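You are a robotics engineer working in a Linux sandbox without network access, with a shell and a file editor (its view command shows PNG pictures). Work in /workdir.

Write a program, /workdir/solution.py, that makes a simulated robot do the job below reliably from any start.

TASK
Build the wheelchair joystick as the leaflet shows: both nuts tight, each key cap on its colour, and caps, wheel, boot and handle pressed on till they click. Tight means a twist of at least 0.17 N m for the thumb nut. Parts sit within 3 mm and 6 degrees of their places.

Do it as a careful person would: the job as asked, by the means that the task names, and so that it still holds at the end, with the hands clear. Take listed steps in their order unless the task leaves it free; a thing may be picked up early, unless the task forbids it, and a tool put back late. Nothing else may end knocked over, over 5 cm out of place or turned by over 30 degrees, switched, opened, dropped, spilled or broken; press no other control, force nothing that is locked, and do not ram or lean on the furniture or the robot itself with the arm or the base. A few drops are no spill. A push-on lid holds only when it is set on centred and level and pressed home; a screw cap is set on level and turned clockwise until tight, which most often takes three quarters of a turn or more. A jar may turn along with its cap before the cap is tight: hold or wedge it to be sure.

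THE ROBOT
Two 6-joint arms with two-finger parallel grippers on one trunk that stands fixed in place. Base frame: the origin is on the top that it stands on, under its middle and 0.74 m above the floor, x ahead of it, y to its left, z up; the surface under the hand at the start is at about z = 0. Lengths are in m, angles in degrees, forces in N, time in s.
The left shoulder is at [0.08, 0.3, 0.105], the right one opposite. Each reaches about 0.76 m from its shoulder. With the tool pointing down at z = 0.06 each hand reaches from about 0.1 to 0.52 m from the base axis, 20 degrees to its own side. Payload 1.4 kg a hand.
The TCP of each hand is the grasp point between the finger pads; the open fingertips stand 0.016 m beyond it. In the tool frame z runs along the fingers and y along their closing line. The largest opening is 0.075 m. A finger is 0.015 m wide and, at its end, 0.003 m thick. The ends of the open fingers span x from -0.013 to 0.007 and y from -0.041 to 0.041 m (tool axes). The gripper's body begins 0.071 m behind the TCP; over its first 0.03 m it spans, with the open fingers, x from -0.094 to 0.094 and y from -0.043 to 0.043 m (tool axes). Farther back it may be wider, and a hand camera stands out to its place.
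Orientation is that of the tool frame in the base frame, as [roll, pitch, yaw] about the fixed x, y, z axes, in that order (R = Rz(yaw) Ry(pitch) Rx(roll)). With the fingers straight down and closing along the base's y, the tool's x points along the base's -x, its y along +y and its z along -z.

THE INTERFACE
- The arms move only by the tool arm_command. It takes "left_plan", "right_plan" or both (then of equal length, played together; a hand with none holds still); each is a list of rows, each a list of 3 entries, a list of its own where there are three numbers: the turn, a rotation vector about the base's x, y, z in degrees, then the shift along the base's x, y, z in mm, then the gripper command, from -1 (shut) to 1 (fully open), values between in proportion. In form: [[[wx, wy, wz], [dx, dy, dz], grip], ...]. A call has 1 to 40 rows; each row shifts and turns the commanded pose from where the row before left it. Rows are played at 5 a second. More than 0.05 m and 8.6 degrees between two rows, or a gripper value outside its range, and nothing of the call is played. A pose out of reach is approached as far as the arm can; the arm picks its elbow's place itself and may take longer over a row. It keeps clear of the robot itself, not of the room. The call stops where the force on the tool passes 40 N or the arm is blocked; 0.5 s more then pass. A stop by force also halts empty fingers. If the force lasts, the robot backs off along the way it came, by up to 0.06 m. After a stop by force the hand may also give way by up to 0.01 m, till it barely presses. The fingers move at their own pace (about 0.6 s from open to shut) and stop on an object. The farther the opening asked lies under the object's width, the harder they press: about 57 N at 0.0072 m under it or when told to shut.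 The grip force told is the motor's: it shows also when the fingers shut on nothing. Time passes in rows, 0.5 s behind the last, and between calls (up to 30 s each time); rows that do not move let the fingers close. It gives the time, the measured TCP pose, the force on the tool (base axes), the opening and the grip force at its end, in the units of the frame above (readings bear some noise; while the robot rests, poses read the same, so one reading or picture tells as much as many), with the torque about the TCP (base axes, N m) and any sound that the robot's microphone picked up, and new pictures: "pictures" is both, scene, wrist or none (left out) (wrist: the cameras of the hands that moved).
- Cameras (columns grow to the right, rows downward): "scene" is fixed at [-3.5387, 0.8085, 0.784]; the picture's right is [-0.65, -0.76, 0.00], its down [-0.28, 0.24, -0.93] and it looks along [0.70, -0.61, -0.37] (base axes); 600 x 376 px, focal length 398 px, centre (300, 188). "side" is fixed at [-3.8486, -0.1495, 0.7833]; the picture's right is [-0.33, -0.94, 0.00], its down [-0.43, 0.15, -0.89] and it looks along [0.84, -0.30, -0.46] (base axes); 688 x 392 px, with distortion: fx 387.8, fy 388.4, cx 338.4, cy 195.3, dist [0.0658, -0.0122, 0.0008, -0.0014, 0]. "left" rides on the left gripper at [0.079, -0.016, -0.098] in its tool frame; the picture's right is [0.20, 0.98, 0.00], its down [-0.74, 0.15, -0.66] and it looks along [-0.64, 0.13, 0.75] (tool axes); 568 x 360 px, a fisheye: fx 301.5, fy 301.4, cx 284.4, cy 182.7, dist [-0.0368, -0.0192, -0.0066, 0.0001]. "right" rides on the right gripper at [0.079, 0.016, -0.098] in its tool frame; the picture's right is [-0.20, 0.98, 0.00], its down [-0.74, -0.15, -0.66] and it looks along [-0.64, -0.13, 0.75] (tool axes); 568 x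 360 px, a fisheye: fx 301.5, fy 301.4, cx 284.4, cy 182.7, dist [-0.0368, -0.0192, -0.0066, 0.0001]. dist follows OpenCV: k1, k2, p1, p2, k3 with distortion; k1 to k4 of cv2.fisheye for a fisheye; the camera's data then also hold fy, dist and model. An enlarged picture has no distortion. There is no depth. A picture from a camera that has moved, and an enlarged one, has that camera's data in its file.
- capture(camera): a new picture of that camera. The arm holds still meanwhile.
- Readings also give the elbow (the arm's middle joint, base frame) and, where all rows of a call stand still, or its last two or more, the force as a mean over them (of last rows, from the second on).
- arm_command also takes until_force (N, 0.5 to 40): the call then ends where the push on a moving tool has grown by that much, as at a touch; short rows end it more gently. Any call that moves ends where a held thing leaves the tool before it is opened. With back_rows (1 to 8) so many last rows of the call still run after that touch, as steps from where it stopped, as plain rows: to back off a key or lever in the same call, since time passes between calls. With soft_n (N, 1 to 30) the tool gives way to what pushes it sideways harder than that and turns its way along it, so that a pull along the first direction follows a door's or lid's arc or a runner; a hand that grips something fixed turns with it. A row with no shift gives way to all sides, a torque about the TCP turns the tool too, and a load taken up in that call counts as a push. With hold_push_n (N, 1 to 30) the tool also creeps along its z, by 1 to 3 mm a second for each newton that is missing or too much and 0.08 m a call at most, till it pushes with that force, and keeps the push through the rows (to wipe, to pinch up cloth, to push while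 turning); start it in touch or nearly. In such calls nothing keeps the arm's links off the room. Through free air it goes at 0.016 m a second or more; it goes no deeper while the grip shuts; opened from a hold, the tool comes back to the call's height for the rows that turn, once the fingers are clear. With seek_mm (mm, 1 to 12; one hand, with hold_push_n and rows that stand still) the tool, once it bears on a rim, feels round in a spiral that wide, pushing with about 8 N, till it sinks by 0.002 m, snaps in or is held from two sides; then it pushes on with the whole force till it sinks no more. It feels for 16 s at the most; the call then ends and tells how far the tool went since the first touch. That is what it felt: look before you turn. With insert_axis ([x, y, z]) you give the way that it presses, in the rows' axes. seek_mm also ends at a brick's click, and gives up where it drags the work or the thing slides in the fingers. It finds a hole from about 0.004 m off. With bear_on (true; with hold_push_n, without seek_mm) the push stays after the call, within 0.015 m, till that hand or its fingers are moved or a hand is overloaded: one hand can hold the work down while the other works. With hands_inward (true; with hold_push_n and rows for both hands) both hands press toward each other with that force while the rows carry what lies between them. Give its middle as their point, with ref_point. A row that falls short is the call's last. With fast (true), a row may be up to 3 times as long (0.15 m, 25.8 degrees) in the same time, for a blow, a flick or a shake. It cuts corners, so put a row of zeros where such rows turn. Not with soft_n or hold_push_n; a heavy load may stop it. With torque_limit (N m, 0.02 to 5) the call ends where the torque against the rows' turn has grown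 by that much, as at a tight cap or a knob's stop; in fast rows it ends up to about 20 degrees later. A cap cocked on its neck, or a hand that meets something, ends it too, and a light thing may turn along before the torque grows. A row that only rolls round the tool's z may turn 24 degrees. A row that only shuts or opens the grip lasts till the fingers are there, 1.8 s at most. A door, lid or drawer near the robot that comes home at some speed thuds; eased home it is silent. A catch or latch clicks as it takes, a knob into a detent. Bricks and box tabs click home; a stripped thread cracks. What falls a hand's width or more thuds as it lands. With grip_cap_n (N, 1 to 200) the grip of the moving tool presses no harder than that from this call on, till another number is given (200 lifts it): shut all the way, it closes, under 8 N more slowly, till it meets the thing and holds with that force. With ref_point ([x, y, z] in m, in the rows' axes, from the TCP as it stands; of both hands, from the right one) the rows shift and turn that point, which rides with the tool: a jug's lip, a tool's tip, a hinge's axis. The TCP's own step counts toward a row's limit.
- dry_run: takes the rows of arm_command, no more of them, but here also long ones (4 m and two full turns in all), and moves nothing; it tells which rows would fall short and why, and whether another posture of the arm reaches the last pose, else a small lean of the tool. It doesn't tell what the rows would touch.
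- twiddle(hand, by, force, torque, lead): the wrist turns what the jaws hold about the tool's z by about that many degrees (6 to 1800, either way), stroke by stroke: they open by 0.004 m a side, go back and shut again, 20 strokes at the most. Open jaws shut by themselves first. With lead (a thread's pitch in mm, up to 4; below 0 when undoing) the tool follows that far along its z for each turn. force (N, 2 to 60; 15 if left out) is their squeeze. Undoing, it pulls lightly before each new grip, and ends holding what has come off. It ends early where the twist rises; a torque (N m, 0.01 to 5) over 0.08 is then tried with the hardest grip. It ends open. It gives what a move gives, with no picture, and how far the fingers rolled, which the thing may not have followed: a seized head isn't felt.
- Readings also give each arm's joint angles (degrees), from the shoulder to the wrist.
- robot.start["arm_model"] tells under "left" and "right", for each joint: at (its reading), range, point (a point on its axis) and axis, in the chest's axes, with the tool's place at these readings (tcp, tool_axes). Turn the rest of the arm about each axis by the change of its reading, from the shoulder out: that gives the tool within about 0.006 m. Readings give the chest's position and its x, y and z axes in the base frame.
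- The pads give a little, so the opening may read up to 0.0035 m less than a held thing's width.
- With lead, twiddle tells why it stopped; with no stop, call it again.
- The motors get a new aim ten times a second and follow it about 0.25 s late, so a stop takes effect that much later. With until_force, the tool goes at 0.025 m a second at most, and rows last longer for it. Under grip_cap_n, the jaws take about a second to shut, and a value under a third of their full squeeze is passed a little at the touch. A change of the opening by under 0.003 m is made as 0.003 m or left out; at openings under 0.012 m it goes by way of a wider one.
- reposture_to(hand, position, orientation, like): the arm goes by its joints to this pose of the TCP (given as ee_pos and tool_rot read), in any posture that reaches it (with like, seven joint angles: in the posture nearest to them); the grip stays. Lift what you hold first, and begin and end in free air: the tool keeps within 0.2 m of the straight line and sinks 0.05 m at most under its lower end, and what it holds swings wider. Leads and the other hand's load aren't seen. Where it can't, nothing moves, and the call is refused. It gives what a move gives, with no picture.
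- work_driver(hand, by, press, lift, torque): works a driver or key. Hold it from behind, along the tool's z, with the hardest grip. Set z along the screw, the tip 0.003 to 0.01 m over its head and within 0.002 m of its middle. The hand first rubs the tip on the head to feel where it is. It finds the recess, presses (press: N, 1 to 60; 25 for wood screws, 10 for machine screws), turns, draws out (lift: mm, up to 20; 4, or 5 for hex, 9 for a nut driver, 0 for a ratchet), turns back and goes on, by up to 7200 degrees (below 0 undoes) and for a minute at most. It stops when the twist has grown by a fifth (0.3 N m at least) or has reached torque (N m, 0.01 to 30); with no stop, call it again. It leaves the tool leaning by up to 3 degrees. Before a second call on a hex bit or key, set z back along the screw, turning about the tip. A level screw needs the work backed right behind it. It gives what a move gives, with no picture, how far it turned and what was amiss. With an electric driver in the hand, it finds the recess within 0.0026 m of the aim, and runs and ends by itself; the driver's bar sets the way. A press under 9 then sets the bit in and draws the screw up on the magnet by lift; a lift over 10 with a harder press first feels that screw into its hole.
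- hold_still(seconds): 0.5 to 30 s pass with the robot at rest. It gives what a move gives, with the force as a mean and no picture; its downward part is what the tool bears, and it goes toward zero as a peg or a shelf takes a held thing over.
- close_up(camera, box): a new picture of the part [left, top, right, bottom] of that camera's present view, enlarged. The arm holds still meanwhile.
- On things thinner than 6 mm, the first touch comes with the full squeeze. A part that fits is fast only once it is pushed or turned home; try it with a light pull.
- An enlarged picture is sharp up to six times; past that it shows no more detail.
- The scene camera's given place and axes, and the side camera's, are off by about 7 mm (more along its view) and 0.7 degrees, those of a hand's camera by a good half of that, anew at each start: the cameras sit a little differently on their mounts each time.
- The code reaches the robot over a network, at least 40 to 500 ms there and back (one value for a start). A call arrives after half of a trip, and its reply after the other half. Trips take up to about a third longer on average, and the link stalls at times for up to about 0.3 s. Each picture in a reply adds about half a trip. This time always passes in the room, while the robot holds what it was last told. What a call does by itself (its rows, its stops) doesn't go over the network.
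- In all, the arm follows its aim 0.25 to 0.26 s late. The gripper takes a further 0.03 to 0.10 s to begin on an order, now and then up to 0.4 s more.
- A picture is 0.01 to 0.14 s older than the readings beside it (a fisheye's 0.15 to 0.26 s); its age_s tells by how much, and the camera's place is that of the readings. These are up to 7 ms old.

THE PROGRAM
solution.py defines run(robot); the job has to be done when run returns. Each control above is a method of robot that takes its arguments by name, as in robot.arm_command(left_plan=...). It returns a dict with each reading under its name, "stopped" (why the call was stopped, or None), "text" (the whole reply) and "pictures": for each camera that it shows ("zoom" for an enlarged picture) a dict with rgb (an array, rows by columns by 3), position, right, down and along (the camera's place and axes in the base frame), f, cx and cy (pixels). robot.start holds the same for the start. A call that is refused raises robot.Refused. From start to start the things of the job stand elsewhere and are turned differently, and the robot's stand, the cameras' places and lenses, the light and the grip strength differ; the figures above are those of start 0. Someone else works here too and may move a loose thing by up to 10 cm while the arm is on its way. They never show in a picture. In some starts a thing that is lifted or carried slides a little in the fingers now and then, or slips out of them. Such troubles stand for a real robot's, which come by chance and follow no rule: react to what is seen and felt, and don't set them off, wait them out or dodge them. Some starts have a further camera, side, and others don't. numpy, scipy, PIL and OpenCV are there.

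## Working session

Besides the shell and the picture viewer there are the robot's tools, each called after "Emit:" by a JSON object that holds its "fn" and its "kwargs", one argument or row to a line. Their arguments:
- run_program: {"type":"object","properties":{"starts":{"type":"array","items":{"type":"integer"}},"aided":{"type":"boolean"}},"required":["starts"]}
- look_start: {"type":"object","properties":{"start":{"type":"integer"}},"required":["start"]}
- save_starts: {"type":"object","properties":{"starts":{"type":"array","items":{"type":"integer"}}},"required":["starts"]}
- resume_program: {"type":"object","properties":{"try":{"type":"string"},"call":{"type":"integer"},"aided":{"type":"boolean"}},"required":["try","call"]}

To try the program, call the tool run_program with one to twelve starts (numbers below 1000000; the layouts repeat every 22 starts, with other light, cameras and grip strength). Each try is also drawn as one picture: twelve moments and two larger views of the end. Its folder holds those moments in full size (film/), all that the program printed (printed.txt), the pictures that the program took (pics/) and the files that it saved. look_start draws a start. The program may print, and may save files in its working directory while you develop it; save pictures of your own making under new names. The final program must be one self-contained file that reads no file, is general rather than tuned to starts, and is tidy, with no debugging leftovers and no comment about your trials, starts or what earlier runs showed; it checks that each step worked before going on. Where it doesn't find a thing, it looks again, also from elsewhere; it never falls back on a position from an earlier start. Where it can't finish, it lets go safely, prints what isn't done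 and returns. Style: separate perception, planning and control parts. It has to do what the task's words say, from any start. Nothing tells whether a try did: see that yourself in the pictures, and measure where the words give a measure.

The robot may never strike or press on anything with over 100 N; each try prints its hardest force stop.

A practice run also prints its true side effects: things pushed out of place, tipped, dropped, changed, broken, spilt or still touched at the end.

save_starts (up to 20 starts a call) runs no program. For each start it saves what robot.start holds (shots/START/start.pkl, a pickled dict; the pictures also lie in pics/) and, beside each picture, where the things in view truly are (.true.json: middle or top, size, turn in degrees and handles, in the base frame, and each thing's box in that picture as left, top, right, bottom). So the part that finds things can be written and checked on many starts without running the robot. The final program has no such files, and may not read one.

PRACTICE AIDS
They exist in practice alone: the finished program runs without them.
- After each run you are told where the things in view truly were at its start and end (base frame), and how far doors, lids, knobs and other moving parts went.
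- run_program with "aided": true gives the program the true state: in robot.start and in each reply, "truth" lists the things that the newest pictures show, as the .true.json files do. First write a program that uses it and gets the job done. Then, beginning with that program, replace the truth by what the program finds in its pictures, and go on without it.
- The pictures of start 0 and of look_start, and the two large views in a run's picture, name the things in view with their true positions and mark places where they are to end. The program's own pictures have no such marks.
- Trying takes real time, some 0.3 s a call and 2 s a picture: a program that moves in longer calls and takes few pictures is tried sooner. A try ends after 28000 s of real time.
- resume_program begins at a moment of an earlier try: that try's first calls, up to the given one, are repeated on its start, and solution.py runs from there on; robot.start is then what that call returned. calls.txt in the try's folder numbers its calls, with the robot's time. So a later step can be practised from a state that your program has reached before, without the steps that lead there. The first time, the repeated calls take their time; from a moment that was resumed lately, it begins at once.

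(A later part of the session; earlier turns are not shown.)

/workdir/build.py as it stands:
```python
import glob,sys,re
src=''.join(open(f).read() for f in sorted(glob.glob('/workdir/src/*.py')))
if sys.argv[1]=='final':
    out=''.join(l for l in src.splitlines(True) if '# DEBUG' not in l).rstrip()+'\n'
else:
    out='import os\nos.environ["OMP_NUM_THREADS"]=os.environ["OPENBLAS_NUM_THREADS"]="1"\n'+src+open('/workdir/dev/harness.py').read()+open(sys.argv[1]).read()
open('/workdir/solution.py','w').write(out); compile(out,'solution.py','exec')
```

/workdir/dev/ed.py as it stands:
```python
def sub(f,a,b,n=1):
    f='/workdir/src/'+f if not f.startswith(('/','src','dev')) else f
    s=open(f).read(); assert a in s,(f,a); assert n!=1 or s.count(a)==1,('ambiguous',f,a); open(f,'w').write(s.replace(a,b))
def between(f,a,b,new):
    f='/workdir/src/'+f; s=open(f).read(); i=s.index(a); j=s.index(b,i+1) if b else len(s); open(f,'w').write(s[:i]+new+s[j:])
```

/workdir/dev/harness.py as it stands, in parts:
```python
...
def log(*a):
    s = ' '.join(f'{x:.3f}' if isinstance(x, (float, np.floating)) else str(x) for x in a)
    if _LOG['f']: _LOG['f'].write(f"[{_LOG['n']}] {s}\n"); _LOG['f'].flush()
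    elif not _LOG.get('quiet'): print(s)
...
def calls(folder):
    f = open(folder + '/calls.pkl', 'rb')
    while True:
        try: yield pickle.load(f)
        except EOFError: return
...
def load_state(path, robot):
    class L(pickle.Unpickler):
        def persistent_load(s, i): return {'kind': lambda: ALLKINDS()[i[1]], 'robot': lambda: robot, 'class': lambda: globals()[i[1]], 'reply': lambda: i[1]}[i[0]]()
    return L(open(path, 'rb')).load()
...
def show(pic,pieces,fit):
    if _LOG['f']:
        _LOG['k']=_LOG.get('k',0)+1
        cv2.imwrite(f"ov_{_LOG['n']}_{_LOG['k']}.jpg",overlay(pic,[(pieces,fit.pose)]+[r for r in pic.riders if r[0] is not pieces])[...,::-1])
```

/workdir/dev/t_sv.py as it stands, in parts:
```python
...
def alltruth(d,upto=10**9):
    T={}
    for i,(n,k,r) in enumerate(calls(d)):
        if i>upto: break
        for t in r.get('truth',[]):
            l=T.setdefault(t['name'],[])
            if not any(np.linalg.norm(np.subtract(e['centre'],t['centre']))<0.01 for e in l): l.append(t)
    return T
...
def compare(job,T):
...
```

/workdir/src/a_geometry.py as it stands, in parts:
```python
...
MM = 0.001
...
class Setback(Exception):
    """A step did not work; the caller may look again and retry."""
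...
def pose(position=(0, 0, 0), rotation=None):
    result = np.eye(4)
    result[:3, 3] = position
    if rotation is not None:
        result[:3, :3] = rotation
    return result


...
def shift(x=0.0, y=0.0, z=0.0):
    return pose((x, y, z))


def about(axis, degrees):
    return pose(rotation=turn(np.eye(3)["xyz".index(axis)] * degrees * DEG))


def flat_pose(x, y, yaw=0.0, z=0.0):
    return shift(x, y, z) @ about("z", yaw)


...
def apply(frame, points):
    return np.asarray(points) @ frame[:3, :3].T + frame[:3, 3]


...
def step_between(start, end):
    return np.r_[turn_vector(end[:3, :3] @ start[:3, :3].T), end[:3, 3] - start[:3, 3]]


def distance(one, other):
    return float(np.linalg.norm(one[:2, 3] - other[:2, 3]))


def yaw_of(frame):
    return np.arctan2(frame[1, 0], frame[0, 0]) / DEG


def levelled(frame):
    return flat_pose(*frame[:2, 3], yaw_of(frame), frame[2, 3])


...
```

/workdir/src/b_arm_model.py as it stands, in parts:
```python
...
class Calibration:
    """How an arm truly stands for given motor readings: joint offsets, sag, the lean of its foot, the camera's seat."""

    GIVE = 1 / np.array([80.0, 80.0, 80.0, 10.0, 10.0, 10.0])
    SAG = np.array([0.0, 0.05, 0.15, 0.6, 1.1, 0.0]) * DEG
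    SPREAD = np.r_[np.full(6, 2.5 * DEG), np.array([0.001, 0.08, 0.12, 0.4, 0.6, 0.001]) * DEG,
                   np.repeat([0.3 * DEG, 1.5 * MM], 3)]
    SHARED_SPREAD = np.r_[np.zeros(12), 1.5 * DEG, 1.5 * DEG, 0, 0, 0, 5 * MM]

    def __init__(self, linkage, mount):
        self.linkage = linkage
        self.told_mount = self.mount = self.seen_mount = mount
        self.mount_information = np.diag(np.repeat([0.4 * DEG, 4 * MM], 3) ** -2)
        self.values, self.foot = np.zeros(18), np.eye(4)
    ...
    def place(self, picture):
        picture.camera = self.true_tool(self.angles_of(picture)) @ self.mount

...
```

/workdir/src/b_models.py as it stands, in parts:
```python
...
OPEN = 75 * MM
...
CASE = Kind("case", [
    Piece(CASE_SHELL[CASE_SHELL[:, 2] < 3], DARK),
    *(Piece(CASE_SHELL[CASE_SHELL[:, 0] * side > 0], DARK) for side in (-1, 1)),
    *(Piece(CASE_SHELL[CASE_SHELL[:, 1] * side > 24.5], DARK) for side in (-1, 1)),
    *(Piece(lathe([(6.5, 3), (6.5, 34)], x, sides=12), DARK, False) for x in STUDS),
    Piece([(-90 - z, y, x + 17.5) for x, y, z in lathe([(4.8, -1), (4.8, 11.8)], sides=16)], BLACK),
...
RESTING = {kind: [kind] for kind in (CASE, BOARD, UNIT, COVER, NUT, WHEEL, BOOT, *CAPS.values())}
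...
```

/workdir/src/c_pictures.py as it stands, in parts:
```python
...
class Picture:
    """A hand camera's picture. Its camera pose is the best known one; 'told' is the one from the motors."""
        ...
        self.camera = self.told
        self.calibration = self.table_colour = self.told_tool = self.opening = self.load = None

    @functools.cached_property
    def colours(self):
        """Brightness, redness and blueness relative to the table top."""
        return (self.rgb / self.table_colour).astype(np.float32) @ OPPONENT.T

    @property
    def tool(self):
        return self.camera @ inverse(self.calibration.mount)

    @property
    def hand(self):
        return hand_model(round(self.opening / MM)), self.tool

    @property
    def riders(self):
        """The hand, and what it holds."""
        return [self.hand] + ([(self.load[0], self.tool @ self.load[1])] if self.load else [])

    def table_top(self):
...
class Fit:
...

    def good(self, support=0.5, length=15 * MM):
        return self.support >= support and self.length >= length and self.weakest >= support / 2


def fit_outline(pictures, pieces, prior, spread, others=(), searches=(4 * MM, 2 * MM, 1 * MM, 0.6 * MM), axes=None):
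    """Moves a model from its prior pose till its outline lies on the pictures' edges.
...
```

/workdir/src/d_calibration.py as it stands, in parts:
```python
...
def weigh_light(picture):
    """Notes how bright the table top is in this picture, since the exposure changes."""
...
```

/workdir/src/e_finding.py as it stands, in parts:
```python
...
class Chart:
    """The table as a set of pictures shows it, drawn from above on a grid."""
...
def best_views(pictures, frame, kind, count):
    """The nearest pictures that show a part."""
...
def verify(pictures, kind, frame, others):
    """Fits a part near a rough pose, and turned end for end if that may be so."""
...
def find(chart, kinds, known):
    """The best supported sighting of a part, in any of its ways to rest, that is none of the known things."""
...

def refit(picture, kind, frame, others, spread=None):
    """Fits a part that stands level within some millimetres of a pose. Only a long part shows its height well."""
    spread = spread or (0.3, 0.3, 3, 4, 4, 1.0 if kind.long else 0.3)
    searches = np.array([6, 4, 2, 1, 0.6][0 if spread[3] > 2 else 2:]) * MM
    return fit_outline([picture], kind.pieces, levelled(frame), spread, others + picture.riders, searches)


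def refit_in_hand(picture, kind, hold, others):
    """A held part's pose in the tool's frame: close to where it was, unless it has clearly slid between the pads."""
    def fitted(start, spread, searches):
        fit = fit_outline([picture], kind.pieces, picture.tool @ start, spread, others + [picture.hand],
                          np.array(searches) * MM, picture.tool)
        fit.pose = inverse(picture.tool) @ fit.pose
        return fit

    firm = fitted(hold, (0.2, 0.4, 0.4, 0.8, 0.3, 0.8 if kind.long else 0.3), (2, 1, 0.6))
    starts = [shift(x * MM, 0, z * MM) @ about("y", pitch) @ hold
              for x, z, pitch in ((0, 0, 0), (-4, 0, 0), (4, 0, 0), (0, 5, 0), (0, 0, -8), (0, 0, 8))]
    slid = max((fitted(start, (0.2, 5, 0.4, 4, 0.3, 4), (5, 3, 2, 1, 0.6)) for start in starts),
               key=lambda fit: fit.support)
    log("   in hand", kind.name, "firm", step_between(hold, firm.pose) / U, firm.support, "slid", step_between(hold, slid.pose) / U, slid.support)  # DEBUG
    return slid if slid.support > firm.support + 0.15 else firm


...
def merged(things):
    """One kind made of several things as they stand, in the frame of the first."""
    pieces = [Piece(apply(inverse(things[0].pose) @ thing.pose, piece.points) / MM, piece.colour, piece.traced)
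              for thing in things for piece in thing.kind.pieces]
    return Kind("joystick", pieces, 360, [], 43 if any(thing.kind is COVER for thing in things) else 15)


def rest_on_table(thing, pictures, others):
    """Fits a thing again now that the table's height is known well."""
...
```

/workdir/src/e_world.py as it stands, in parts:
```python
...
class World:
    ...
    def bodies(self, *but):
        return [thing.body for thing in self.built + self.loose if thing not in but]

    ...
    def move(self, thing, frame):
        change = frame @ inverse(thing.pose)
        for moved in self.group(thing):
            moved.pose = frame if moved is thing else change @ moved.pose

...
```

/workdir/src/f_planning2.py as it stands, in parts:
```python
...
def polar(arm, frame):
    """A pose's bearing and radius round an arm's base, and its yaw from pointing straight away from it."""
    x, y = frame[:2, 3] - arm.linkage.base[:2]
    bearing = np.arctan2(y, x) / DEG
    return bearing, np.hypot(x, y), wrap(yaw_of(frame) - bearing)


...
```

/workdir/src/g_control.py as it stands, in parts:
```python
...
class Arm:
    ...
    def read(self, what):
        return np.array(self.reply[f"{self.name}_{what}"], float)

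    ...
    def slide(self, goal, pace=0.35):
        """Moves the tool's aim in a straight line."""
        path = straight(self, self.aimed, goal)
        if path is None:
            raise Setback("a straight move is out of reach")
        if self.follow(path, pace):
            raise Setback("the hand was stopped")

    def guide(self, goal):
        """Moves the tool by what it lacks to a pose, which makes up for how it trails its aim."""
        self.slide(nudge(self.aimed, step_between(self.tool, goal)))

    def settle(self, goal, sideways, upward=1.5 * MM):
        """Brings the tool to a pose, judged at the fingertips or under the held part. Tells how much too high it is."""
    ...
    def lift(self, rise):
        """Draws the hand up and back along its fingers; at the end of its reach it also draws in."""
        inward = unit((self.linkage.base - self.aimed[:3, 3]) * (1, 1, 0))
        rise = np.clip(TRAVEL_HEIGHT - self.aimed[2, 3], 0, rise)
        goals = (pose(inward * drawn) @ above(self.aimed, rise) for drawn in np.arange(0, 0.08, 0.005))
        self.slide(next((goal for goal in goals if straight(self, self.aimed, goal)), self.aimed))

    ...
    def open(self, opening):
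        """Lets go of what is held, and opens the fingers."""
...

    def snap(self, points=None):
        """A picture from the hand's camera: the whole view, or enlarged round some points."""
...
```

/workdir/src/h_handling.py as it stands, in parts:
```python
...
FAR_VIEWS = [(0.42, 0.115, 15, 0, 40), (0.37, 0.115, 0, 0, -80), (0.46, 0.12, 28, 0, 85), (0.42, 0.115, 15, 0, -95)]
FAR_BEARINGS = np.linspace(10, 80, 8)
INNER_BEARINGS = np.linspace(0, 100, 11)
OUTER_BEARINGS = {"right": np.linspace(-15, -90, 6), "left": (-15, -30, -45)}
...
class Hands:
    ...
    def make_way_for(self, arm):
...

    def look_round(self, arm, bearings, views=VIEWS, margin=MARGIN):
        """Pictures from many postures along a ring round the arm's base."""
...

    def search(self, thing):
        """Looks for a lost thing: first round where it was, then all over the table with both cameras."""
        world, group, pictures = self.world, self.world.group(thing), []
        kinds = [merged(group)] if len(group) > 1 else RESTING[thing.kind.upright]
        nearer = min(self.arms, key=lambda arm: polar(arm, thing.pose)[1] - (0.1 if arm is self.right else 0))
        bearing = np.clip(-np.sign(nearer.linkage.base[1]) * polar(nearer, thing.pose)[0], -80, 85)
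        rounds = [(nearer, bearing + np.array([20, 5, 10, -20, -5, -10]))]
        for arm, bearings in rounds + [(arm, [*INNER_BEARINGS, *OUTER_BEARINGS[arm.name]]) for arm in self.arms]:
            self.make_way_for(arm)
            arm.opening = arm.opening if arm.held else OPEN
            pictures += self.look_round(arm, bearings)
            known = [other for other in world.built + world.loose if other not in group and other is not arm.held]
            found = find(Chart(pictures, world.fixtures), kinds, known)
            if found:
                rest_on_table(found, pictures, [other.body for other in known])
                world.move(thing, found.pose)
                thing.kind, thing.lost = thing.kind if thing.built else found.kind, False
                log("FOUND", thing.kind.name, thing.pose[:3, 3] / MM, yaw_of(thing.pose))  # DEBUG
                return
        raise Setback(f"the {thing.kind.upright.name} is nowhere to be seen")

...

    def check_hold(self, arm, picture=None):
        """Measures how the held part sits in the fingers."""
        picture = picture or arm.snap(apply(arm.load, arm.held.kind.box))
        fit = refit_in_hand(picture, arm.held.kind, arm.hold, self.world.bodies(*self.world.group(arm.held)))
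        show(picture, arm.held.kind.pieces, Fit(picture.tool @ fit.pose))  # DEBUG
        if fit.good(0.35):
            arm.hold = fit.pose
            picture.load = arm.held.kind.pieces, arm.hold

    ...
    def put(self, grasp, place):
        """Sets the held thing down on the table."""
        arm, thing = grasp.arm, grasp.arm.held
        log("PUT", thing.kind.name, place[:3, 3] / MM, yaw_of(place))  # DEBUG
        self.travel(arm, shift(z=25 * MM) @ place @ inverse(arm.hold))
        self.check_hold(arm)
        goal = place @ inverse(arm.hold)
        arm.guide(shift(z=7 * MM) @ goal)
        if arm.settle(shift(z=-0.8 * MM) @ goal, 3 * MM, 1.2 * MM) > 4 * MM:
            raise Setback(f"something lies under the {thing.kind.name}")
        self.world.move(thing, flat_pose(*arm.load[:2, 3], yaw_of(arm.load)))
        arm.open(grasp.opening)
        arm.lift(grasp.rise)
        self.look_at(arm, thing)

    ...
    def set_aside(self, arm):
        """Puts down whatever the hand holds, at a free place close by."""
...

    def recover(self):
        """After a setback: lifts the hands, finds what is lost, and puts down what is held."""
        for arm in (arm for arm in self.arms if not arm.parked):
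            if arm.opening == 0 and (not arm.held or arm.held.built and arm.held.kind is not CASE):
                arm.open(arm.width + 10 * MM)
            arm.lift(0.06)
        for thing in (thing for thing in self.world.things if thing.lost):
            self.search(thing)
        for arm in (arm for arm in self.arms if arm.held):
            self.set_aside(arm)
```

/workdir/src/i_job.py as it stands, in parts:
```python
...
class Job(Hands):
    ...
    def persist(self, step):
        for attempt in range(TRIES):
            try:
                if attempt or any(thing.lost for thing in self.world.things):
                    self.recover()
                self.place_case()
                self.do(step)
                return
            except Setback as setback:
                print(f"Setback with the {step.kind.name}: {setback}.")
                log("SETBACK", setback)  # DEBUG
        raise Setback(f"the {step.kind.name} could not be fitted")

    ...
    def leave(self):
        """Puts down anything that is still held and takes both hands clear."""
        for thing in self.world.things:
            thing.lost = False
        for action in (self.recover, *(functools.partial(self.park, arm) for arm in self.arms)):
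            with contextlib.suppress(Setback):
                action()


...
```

View /tmp/a.png

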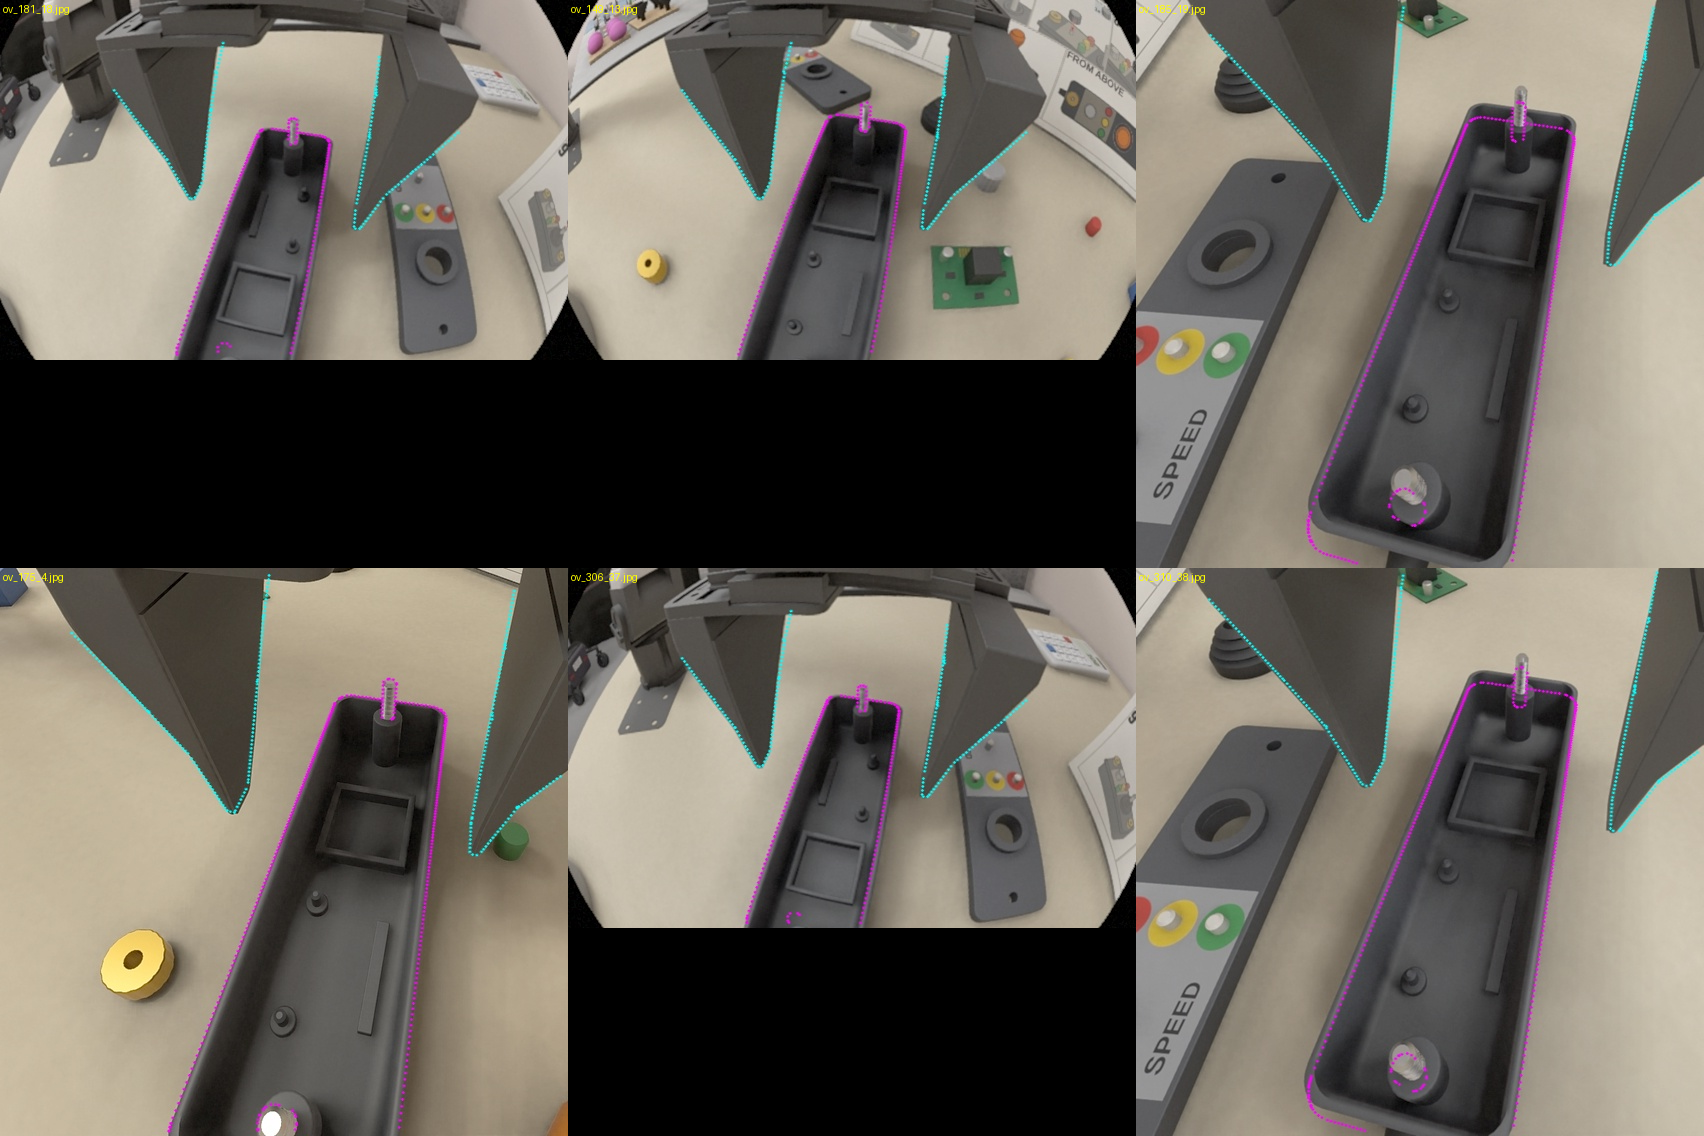

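```bash
cd /workdir && python3 - <<'E'
exec(open('dev/ed.py').read())
sub('b_arm_model.py',"[0.0, 0.05, 0.15, 0.6, 1.1, 0.0]","[0.0, 0.04, 0.13, 0.43, 1.35, 0.0]")
sub('b_arm_model.py',"[0.001, 0.08, 0.12, 0.4, 0.6, 0.001]","[0.001, 0.03, 0.06, 0.15, 0.3, 0.001]")
between('e_finding.py','def refit(','def refit_in_hand(','''def refit(picture, kind, frame, others, spread):
    """Fits a part that stands level within a millimetre or two of a pose."""
    return fit_outline([picture], kind.pieces, levelled(frame), spread, others + picture.riders,
                       np.array([2, 1, 0.6]) * MM)


def follow_up(picture, kind, frame, others):
    """Fits a part that may have shifted by some millimetres. Its height is let go last; only a long part shows it."""
    rough = fit_outline([picture], kind.pieces, levelled(frame), (0.03, 0.03, 3, 4, 4, 0.03), others + picture.riders,
                        np.array([6, 4, 2]) * MM)
    return fit_outline([picture], kind.pieces, rough.pose, (0.3, 0.3, 2, 2, 2, 1.0 if kind.long else 0.3),
                       others + picture.riders, np.array([1.2, 1, 0.6]) * MM)


''')
sub('c_pictures.py','''    def good(self, support=0.5''','''    @property
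    def merit(self):
        """The length of outline that lies on edges, less that which does not."""
        return self.length * (2 - 1 / max(self.support, 0.01))

    def good(self, support=0.5''')
between('h_handling.py','    def search(self, thing):','    def check_hold(','''    def look_near(self, arm, frame):
        """Pictures of the table round a place."""
        self.make_way_for(arm)
        arm.opening = arm.opening if arm.held else OPEN
        bearing = np.clip(-np.sign(arm.linkage.base[1]) * polar(arm, frame)[0], -80, 85)
        return self.look_round(arm, bearing + np.array([20, 5, 10, -20, -5, -10]))

    def review(self, pictures):
        """Checks that the loose things in these pictures are still where they were."""
        for thing in self.world.loose:
            if len(best_views(pictures, thing.pose, thing.kind, 3)) == 3 and all(thing is not arm.held for arm in self.arms):
                fit = verify(pictures, thing.kind, thing.pose, self.world.bodies(thing))
                log("   review", thing.kind.name, step_between(thing.pose, fit.pose) / U, fit.support, fit.weakest)  # DEBUG
                thing.lost = not fit.good(0.35) or distance(fit.pose, thing.pose) > 4 * MM

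    def views_for(self, thing):
        """More and more pictures: first round where a thing was, then all over the table with both cameras."""
        yield []
        nearer = min(self.arms, key=lambda arm: polar(arm, thing.pose)[1] - (0.1 if arm is self.right else 0))
        yield self.look_near(nearer, thing.pose)
        for arm in self.arms:
            self.make_way_for(arm)
            yield self.look_round(arm, [*INNER_BEARINGS, *OUTER_BEARINGS[arm.name]])
            yield self.look_round(arm, FAR_BEARINGS, FAR_VIEWS)

    def search(self, thing, pictures):
        """Looks for a lost thing, beginning with the given pictures."""
        world, group = self.world, self.world.group(thing)
        kinds = [merged(group)] if len(group) > 1 else RESTING[thing.kind.upright]
        held = [arm.held for arm in self.arms]
        known = [other for other in world.built + world.loose if other not in group + held]
        for more in self.views_for(thing):
            pictures += more
            found = find(Chart(pictures, world.fixtures), kinds, known) if pictures else None
            if found:
                rest_on_table(found, pictures, [other.body for other in known])
                world.move(thing, found.pose)
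                thing.kind, thing.lost = thing.kind if thing.built else found.kind, False
                log("FOUND", thing.kind.name, thing.pose[:3, 3] / MM, yaw_of(thing.pose))  # DEBUG
                return
        raise Setback(f"the {thing.kind.upright.name} is nowhere to be seen")

    def look_at(self, arm, thing, picture=None):
        """Measures anew where a thing stands. If it is not there, it counts as lost, with all that is built on it."""
        picture = picture or arm.snap(apply(thing.pose, thing.kind.box))
        group, others = self.world.group(thing), self.world.bodies(thing, arm.held)
        fit = follow_up(picture, thing.kind, shift(z=-group[0].pose[2, 3]) @ thing.pose, others)
        log("   look", thing.kind.name, step_between(thing.pose, fit.pose) / U, fit.support, fit.weakest, fit.length / MM, "z", fit.pose[2, 3] / MM); show(picture, thing.kind.pieces, fit)  # DEBUG
        if not fit.good():
            group[0].lost = True
            raise Setback(f"the {thing.kind.name} is not where it was")
        self.world.move(thing, fit.pose)
        if thing.kind is CASE and len(group) == 1:
            turned = refit(picture, CASE, fit.pose @ about("z", 180), others, (0.3, 0.3, 1, 1, 1, 1))
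            log("   turned", (turned.merit - fit.merit) / MM)  # DEBUG
            if turned.merit > fit.merit + 20 * MM:
                thing.pose = turned.pose
                raise Setback("the case stands the other way round")

''')
between('h_handling.py','        arm.guide(shift(z=7 * MM) @ goal)','        self.world.move(thing, flat_pose','''        arm.settle(shift(z=7 * MM) @ goal, 3 * MM, 4 * MM)
        arm.slide(shift(z=goal[2, 3] - arm.tool[2, 3] - 2.5 * MM) @ arm.aimed, 0.15)
        log("   down", (arm.tool[2, 3] - goal[2, 3]) / MM)  # DEBUG
        if arm.tool[2, 3] > goal[2, 3] + 5 * MM:
            raise Setback(f"something lies under the {thing.kind.name}")
''')
between('h_handling.py','    def recover(self):',None,'''    def back_off(self):
        """Lifts the hands from where they were at work. A part that is in its seat stays there."""
        for arm in (arm for arm in self.arms if not arm.parked):
            if arm.opening == 0 and (not arm.held or arm.held.built and arm.held.kind is not CASE):
                arm.open(arm.width + 10 * MM)
            arm.lift(0.06)

    def recover(self, look):
        """Finds what is lost and puts down what is held; after a setback it first looks where it happened."""
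        pictures = []
        if look:
            self.back_off()
            arm = self.right if self.left.parked else self.left
            pictures = self.look_near(arm, arm.tool)
            self.review(pictures)
        for thing in (thing for thing in self.world.things if thing.lost):
            self.search(thing, pictures)
        for arm in (arm for arm in self.arms if arm.held):
            self.set_aside(arm)


''')
sub('i_job.py','''                if attempt or any(thing.lost for thing in self.world.things):
                    self.recover()
''','''                self.recover(look=attempt > 0)
''')
sub('i_job.py','''        for action in (self.recover, *(functools.partial(self.park, arm) for arm in self.arms)):
''','''        parking = (functools.partial(self.park, arm) for arm in self.arms)
        for action in (self.back_off, functools.partial(self.recover, look=False), *parking):
''')
E
cat > /tmp/q.py <<'E'
exec(open('/workdir/dev/t_sv.py').read().split("if __name__")[0])
def lookz(old,new,which):
    j=load_state(glob.glob(new+'/state_*.pkl')[0],None); T=None; th,sh,_,_=compare(j,alltruth(new))
    for i,(n,k,r) in enumerate(calls(old)):
        for t in r.get('truth',[]):
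            if t['name']=='joystick case': T=t
        if n=='arm_command': last=r
        if i in which:
            out=[]
            arm=getattr(j,k['camera']); p=Picture(list(r['pictures'].values())[0]); p.calibration=arm.calibration; p.opening=OPEN; arm.calibration.place(p); weigh_light(p)
            c=apply(about('z',-th),np.r_[T['centre'][:2],0])
            for dx,dy in ((0,0),(.002,.002),(-.002,.002),(.002,-.002),(-.002,-.002)):
                f=follow_up(p,CASE,flat_pose(c[0]+dx,c[1]+dy,T['yaw']-th),[])
                out.append(f"z {f.pose[2,3]/MM:4.1f} s {f.support:.2f}")
            t=refit(p, CASE, f.pose @ about("z", 180), [], (0.3, 0.3, 1, 1, 1, 1))
            print(i,out,'turned',round((t.merit-f.merit)/MM))
lookz('runs/029_start3','runs/030_start3',[101,128,132,149,153,181,185,208,226,230])
lookz('runs/029_start12','runs/030_start12',[157,175])
lookz('runs/029_start6','runs/030_start6',[112,120,143,148])
lookz('runs/029_start4','runs/030_start4',[94])
E
python3 /tmp/q.py
```

```text
101 ['z  2.1 s 0.87', 'z  2.1 s 0.87', 'z  2.1 s 0.87', 'z  2.1 s 0.87', 'z  2.1 s 0.87'] turned -41
128 ['z  1.2 s 0.90', 'z  1.2 s 0.90', 'z  1.2 s 0.90', 'z  1.2 s 0.90', 'z  1.2 s 0.90'] turned -49
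132 ['z  1.3 s 0.96', 'z  1.3 s 0.96', 'z  1.3 s 0.95', 'z  1.3 s 0.96', 'z  1.3 s 0.95'] turned -5
149 ['z  1.4 s 0.83', 'z  1.4 s 0.83', 'z  1.4 s 0.83', 'z  1.4 s 0.83', 'z  1.4 s 0.83'] turned -5
153 ['z  1.5 s 0.83', 'z  1.5 s 0.83', 'z  1.5 s 0.83', 'z  1.5 s 0.83', 'z  1.5 s 0.83'] turned -11
181 ['z  1.0 s 0.79', 'z  1.0 s 0.79', 'z  1.0 s 0.79', 'z  1.0 s 0.79', 'z  1.0 s 0.79'] turned -2
185 ['z  1.2 s 0.90', 'z  1.2 s 0.90', 'z  1.2 s 0.90', 'z  1.2 s 0.90', 'z  1.2 s 0.90'] turned -16
208 ['z  1.1 s 0.86', 'z  1.1 s 0.86', 'z  1.1 s 0.86', 'z  1.1 s 0.86', 'z  1.1 s 0.86'] turned -7
226 ['z  1.5 s 0.87', 'z  1.5 s 0.87', 'z  1.5 s 0.87', 'z  1.5 s 0.87', 'z  1.5 s 0.87'] turned 11
230 ['z  1.4 s 0.81', 'z  1.4 s 0.81', 'z  1.4 s 0.81', 'z  1.4 s 0.81', 'z  1.4 s 0.81'] turned -4
157 ['z  0.6 s 0.88', 'z  0.6 s 0.88', 'z  0.6 s 0.88', 'z  0.6 s 0.88', 'z  0.6 s 0.88'] turned 7
175 ['z  1.5 s 0.74', 'z  1.5 s 0.74', 'z  1.4 s 0.74', 'z  0.9 s 0.59', 'z  1.5 s 0.74'] turned -4
112 ['z  0.7 s 0.85', 'z  0.7 s 0.85', 'z  0.7 s 0.85', 'z  0.1 s 0.14', 'z -0.0 s 0.31'] turned 459
120 ['z -0.1 s 0.26', 'z  0.6 s 0.99', 'z  0.6 s 0.99', 'z  0.1 s 0.09', 'z -0.1 s 0.26'] turned -13
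143 ['z  0.0 s 0.85', 'z  0.0 s 0.80', 'z -0.0 s 0.89', 'z  0.0 s 0.78', 'z -0.0 s 0.89'] turned -21
148 ['z  0.5 s 0.81', 'z  0.5 s 0.81', 'z  0.5 s 0.80', 'z  0.5 s 0.81', 'z  0.5 s 0.81'] turned -4
94 ['z  1.3 s 0.99', 'z  1.3 s 0.99', 'z  1.3 s 0.99', 'z  1.3 s 0.99', 'z  1.3 s 0.99'] turned -8
```

```bash
cd /workdir && ls && wc -l src/*.py && cat dev/mk.sh && cat dev/x_full.py
```

```text
build.py
dev
pics
runs
shots
solution.py
src
src_bak3
src_bak4
src_bak5
start0
   175 src/a_geometry.py
   112 src/b_arm_model.py
   199 src/b_models.py
   214 src/c_pictures.py
   180 src/d_calibration.py
   234 src/e_finding.py
   105 src/e_world.py
   195 src/f_planning.py
   114 src/f_planning2.py
   180 src/g_control.py
   281 src/h_handling.py
   235 src/i_job.py
  2224 total
# usage: mk.sh RESUME COUNT
cd /workdir; (echo "RESUME, COUNT = ${1:-None}, ${2:-99}"; cat dev/x_full.py) > /tmp/x.py; python3 build.py /tmp/x.py
def rel(job):
    """true poses of the parts in the true case frame"""
    T = job.right.robot.truth
    if not T.get('joystick case'): return
    c, yaw, tilt = T['joystick case'][0]
    log('   REL', [(n, apply(inverse(flat_pose(c[0], c[1], yaw)), e[0]).round(1).tolist(), round(wrap(e[1] - yaw), 1), e[2]) for n, l in T.items() for e in l if np.linalg.norm(e[0][:2] - c[:2]) < 95 and n != 'joystick case'])
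def run(robot):
    if RESUME:
        job = resume(robot, RESUME)
    else:
        job = Job(Recorder(robot))
    left = STEPS[len(job.done):][:COUNT]
    try:
        if not RESUME:
            job.survey(); dump_state(job)
        while left:
            job.persist(left[0]); job.done.append(left.pop(0).kind.name); rel(job)
            seated, job.seated = job.seated, {}
            job.seated_list = [seated.get(step) for step in STEPS]; dump_state(job); job.seated = seated
    except (Setback, robot.Refused) as trouble:
        print(f"Stopped: {trouble}. Not done: {', '.join(step.kind.name for step in left)}.")
        log(traceback.format_exc())
    except Exception:
        print(traceback.format_exc()[-600:]); log(traceback.format_exc()); return
    job.leave()
    print('calls', _LOG['n'], 'clock', job.right.reply['clock'], 'cpu', round(time.process_time()))
```

```bash
cd /workdir && cat src/i_job.py
```

```text
# ======================================================================================================================
# The job
# ======================================================================================================================

TRIES = 6
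PROBES = np.array([(0, 0), (1.3, 0), (-1.3, 0), (0, 1.3), (0, -1.3), (2.6, 0), (-2.6, 0)]) * MM
PRESSES = (12, 20, 27, 33)
PITCH, SWING = 1 * MM, 100
RUNNING_PUSH, TIGHTENING_PUSH = 12, 17
SNUG_TWIST, LEAST_TWIST, FULL_TWIST = 0.15, 0.24, 0.30


class Job(Hands):
    """The steps of the leaflet. The right hand does them; the left one brings what lies on its side."""

    def __init__(self, robot):
        super().__init__(robot)
        self.seated, self.done = {}, []

    def persist(self, step):
        for attempt in range(TRIES):
            try:
                self.recover(look=attempt > 0)
                self.place_case()
                self.do(step)
                return
            except Setback as setback:
                print(f"Setback with the {step.kind.name}: {setback}.")
                log("SETBACK", setback)  # DEBUG
        raise Setback(f"the {step.kind.name} could not be fitted")

    def place_case(self):
        """Sees to it that the case stands where the right arm can do every step."""
        world, case = self.world, self.world.part(CASE)
        allows = functools.partial(bench_allows, world, self.right)
        for _ in range(8):
            if allows(case.pose):
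                return
            if not (self.carry(case, CASE, benches(world, self.right), allows)
                    or not grasps_for(world, case, [self.right], (0,))
                    and self.carry(case, CASE, spots(world, self.right, case, CASE))):
                self.make_room(case)
        raise Setback("the case cannot be brought to a place to build at")

    def fetch(self, step):
        """Gets a step's part into the right hand, in a grasp with which it can be seated."""
        world, arm, kind = self.world, self.right, step.kind
        for _ in range(6):
            things = [thing for thing in world.loose if thing.kind.upright is kind]
            direct = [(cost, grasp, thing) for thing in things if thing.kind is kind
                      for cost, grasp in grasps_for(world, thing, [arm], (0,), seating_yaws(step))[:4]]
            for _, grasp, thing in sorted(direct, key=lambda entry: entry[0]):
                if self.can_take(thing, grasp):
                    self.take(thing, grasp)
                    arm.hold = aligned(arm.hold, step)
                    return thing
            thing = min(things, key=lambda thing: polar(arm, thing.pose)[1])
            allows = functools.partial(can_seat_from, world, arm, thing, step)
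            if not self.carry(thing, kind, spots(world, arm, thing, kind), allows):
                self.make_room(thing)
        raise Setback(f"the {kind.name} cannot be brought within reach")

    def do(self, step):
        log("STEP", step.kind.name)  # DEBUG
        arm, thing = self.right, self.seated.get(step)
        if thing is None or not thing.built:
            thing = self.seated[step] = self.fetch(step)
            self.seat(step)
        elif step.fastening:
            self.take_in_seat(step)
        if step.fastening:
            (self.screw if step.fastening == "screw" else self.press)(step)
        if arm.held:
            arm.open(max(arm.width, step.kind.grips[0].width) + 10 * MM)
            arm.lift(step.kind.high[2] - step.kind.grips[0].tips[2] + 14 * MM)
        self.confirm(step)

    def seat(self, step):
        """Lines the held part up with its seat by sight, and lowers it there."""
        world, arm, host = self.world, self.right, self.world.part(step.host)
        seat = step.seat

        def over(height, x=0.0, y=0.0):
            return levelled(host.pose @ seat) @ shift(x, y, height) @ inverse(arm.hold)

        self.travel(arm, over(step.clear + 6 * MM, y=-step.aside))
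        self.check_hold(arm)
        picture = arm.snap()
        self.look_at(arm, host, picture)
        if step.spigot:
            owner, pieces = step.spigot
            seat = inverse(host.pose) @ find_spigot(arm.snap(apply(host.pose @ seat, pieces[0].points)), pieces,
                                                    host.pose @ seat, world.bodies(world.part(owner), arm.held))
        arm.settle(over(step.clear + 5 * MM), 1.5 * MM, 2.5 * MM)
        arm.settle(over(step.mouth + 4 * MM), 1.0 * MM, 2 * MM)
        if not step.kind.long:
            picture = arm.snap()
            self.check_hold(arm, picture)
            self.look_at(arm, host, picture)
        for probe in PROBES @ about("z", step.yaw)[:2, :2].T:
            arm.settle(over(step.mouth + 3 * MM, *probe), 0.45 * MM, 2 * MM)
            if self.sink(step, (host.pose @ seat)[2, 3]):
                arm.held.pose, arm.held.built = levelled(host.pose @ seat) @ shift(z=step.rest), True
                return
            arm.slide(shift(z=over(step.mouth + 4 * MM)[2, 3] - arm.aimed[2, 3]) @ arm.aimed)
        arm.slide(shift(z=step.clear - step.mouth + 3 * MM) @ arm.aimed)
        raise Setback(f"the {step.kind.name} does not go into its seat")

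    def sink(self, step, level):
        """Lowers the held part straight down by stages, with a light push where it sticks. Tells whether it got there."""
        arm = self.right
        stages = np.linspace(step.mouth + 3 * MM, step.rest - 0.5 * MM, 2 + int((step.mouth - step.rest) / (7 * MM)))
        for height in level + stages[1:]:
            arm.slide(shift(z=height - arm.load[2, 3]) @ arm.aimed, 0.15)
            log("   sunk to", (arm.load[2, 3] - level) / MM, "of", (height - level) / MM)  # DEBUG
            if arm.load[2, 3] > height + 1.5 * MM or height == level + stages[-1]:
                posture = arm.aim_angles
                arm.push(posture, 4)
                arm.push(posture, 0)
                log("   felt", (arm.load[2, 3] - level) / MM)  # DEBUG
            if arm.load[2, 3] > height + 2.2 * MM:
                return False
        return True

    def look_at_seated(self, step, spread):
        """Measures the host and the part in its seat. Tells how far the part is from where it belongs."""
        arm, host, thing = self.right, self.world.part(step.host), self.seated[step]
        picture = arm.snap()
        if not thing.kind.long:
            self.look_at(arm, host, picture)
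        fit = refit(picture, thing.kind, thing.pose, self.world.bodies(thing), spread)
        log("   seated", thing.kind.name, step_between(host.pose @ step.seat, fit.pose) / U, fit.support, fit.weakest); show(picture, thing.kind.pieces, fit)  # DEBUG
        if not fit.good(0.4):
            thing.lose(thing.pose)
            raise Setback(f"the {thing.kind.name} is not in its seat")
        return fit.pose

    def seat_grasp(self, step, yaw):
        grip = copy.copy(step.kind.grips[0])
        grip.force = FULL_GRIP
        return Grasp(self.right, step.kind, grip, yaw, 0, 11 * MM)

    def take_in_seat(self, step):
        """Grips anew a part that is in its seat but not yet fast."""
        thing, grasp = self.seated[step], self.seat_grasp(step, step.yaw)
        self.approach(thing, grasp)
        thing.pose = self.look_at_seated(step, (0.2, 0.2, 0.01, 1, 1, 1))
        self.descend(thing, grasp)
        self.close_on(thing, grasp)

    def press(self, step):
        """Pushes the held part down, harder by stages, till it clicks."""
        arm = self.right
        arm.shut()
        posture, arm.sounds = arm.angles, ""
        for force in PRESSES:
            if arm.push(posture, force) or "snap" in arm.sounds:
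                break
        arm.push(posture, 0)
        if "snap" not in arm.sounds:
            raise Setback(f"the {step.kind.name} did not click")

    def screw(self, step):
        """Runs the held nut down stroke by stroke till it is snug, then tightens it."""
        arm, nut, snug = self.right, self.seated[step], False
        for _ in range(22):
            if snug and self.tighten():
                return
            snug = not snug and self.stroke(step)
            grasp = self.seat_grasp(step, 30 if snug else SWING)
            arm.open(grasp.opening)
            arm.follow(turning(arm, arm.aimed, nut.pose[:3, 3], self.hand_yaw(nut) - grasp.yaw))
            nut.pose = levelled(self.look_at_seated(step, (0.2, 0.2, 0.01, 1.5, 1.5, 0.1)))
            self.close_on(nut, grasp)
        raise Setback("the nut does not get tight")

    def hand_yaw(self, thing):
        return yaw_of(inverse(thing.pose) @ self.right.tool @ DOWN)

    def stroke(self, step):
        """Turns the nut as far as the wrist goes, pressing down to keep the case still. Tells whether it got snug."""
        arm, nut = self.right, self.seated[step]
        start = self.hand_yaw(nut)
        path = turning(arm, arm.tool, arm.load[:3, 3], start + SWING, PITCH * (start + SWING) / 360)
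        arm.push(path[0], RUNNING_PUSH, 1)
        snug = arm.twist(path[1:], SNUG_TWIST)
        arm.ease(path)
        height = nut.pose[2, 3] - (self.world.part(step.host).pose @ step.seat)[2, 3]
        nut.pose = shift(z=-min(PITCH * (start - self.hand_yaw(nut)) / 360, height)) @ nut.pose
        log("   stroke", start, self.hand_yaw(nut), "height", height / MM, snug)  # DEBUG
        return bool(snug)

    def tighten(self):
        """Turns the nut by small steps under a firm push while reading the twist. Tells whether it got tight."""
        arm, twists = self.right, [0.0, 0.0]
        path = turning(arm, arm.tool, arm.load[:3, 3], 50, step=4)
        for angles in path:
            stopped = arm.push(angles, TIGHTENING_PUSH, 3)
            twists.append(float(arm.read("wrist_torque")[2]))
            if stopped or twists[-1] >= FULL_TWIST or LEAST_TWIST <= twists[-1] < twists[-3] + 0.015:
                break
        arm.ease(path)
        log("   twists", np.array(twists[2:]))  # DEBUG
        return min(twists[-2:]) >= LEAST_TWIST or twists[-1] >= FULL_TWIST

    def confirm(self, step):
        """Checks in a picture that the part sits in its place."""
        host, thing = self.world.part(step.host), self.seated[step]
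        thing.pose = host.pose @ step.seat @ pose(rotation=(inverse(host.pose) @ thing.pose)[:3, :3])
        found = self.look_at_seated(step, (0.5, 0.5, 2, 2, 2, 0.3 if step.fastening else 1.5))
        if np.linalg.norm(found[:3, 3] - thing.pose[:3, 3]) > 2.8 * MM:
            raise Setback(f"the {thing.kind.name} is not quite home")

    def leave(self):
        """Puts down anything that is still held and takes both hands clear."""
        for thing in self.world.things:
            thing.lost = False
        parking = (functools.partial(self.park, arm) for arm in self.arms)
        for action in (self.back_off, functools.partial(self.recover, look=False), *parking):
            with contextlib.suppress(Setback):
                action()


def run(robot):
    job, left = Job(robot), list(STEPS)
    try:
        job.survey()
        while left:
            job.persist(left[0])
            left.pop(0)
    except (Setback, robot.Refused) as trouble:
        print(f"Stopped: {trouble}. Not done: {', '.join(step.kind.name for step in left)}.")
    job.leave()
    if not left:
        print("The joystick is built.")
```

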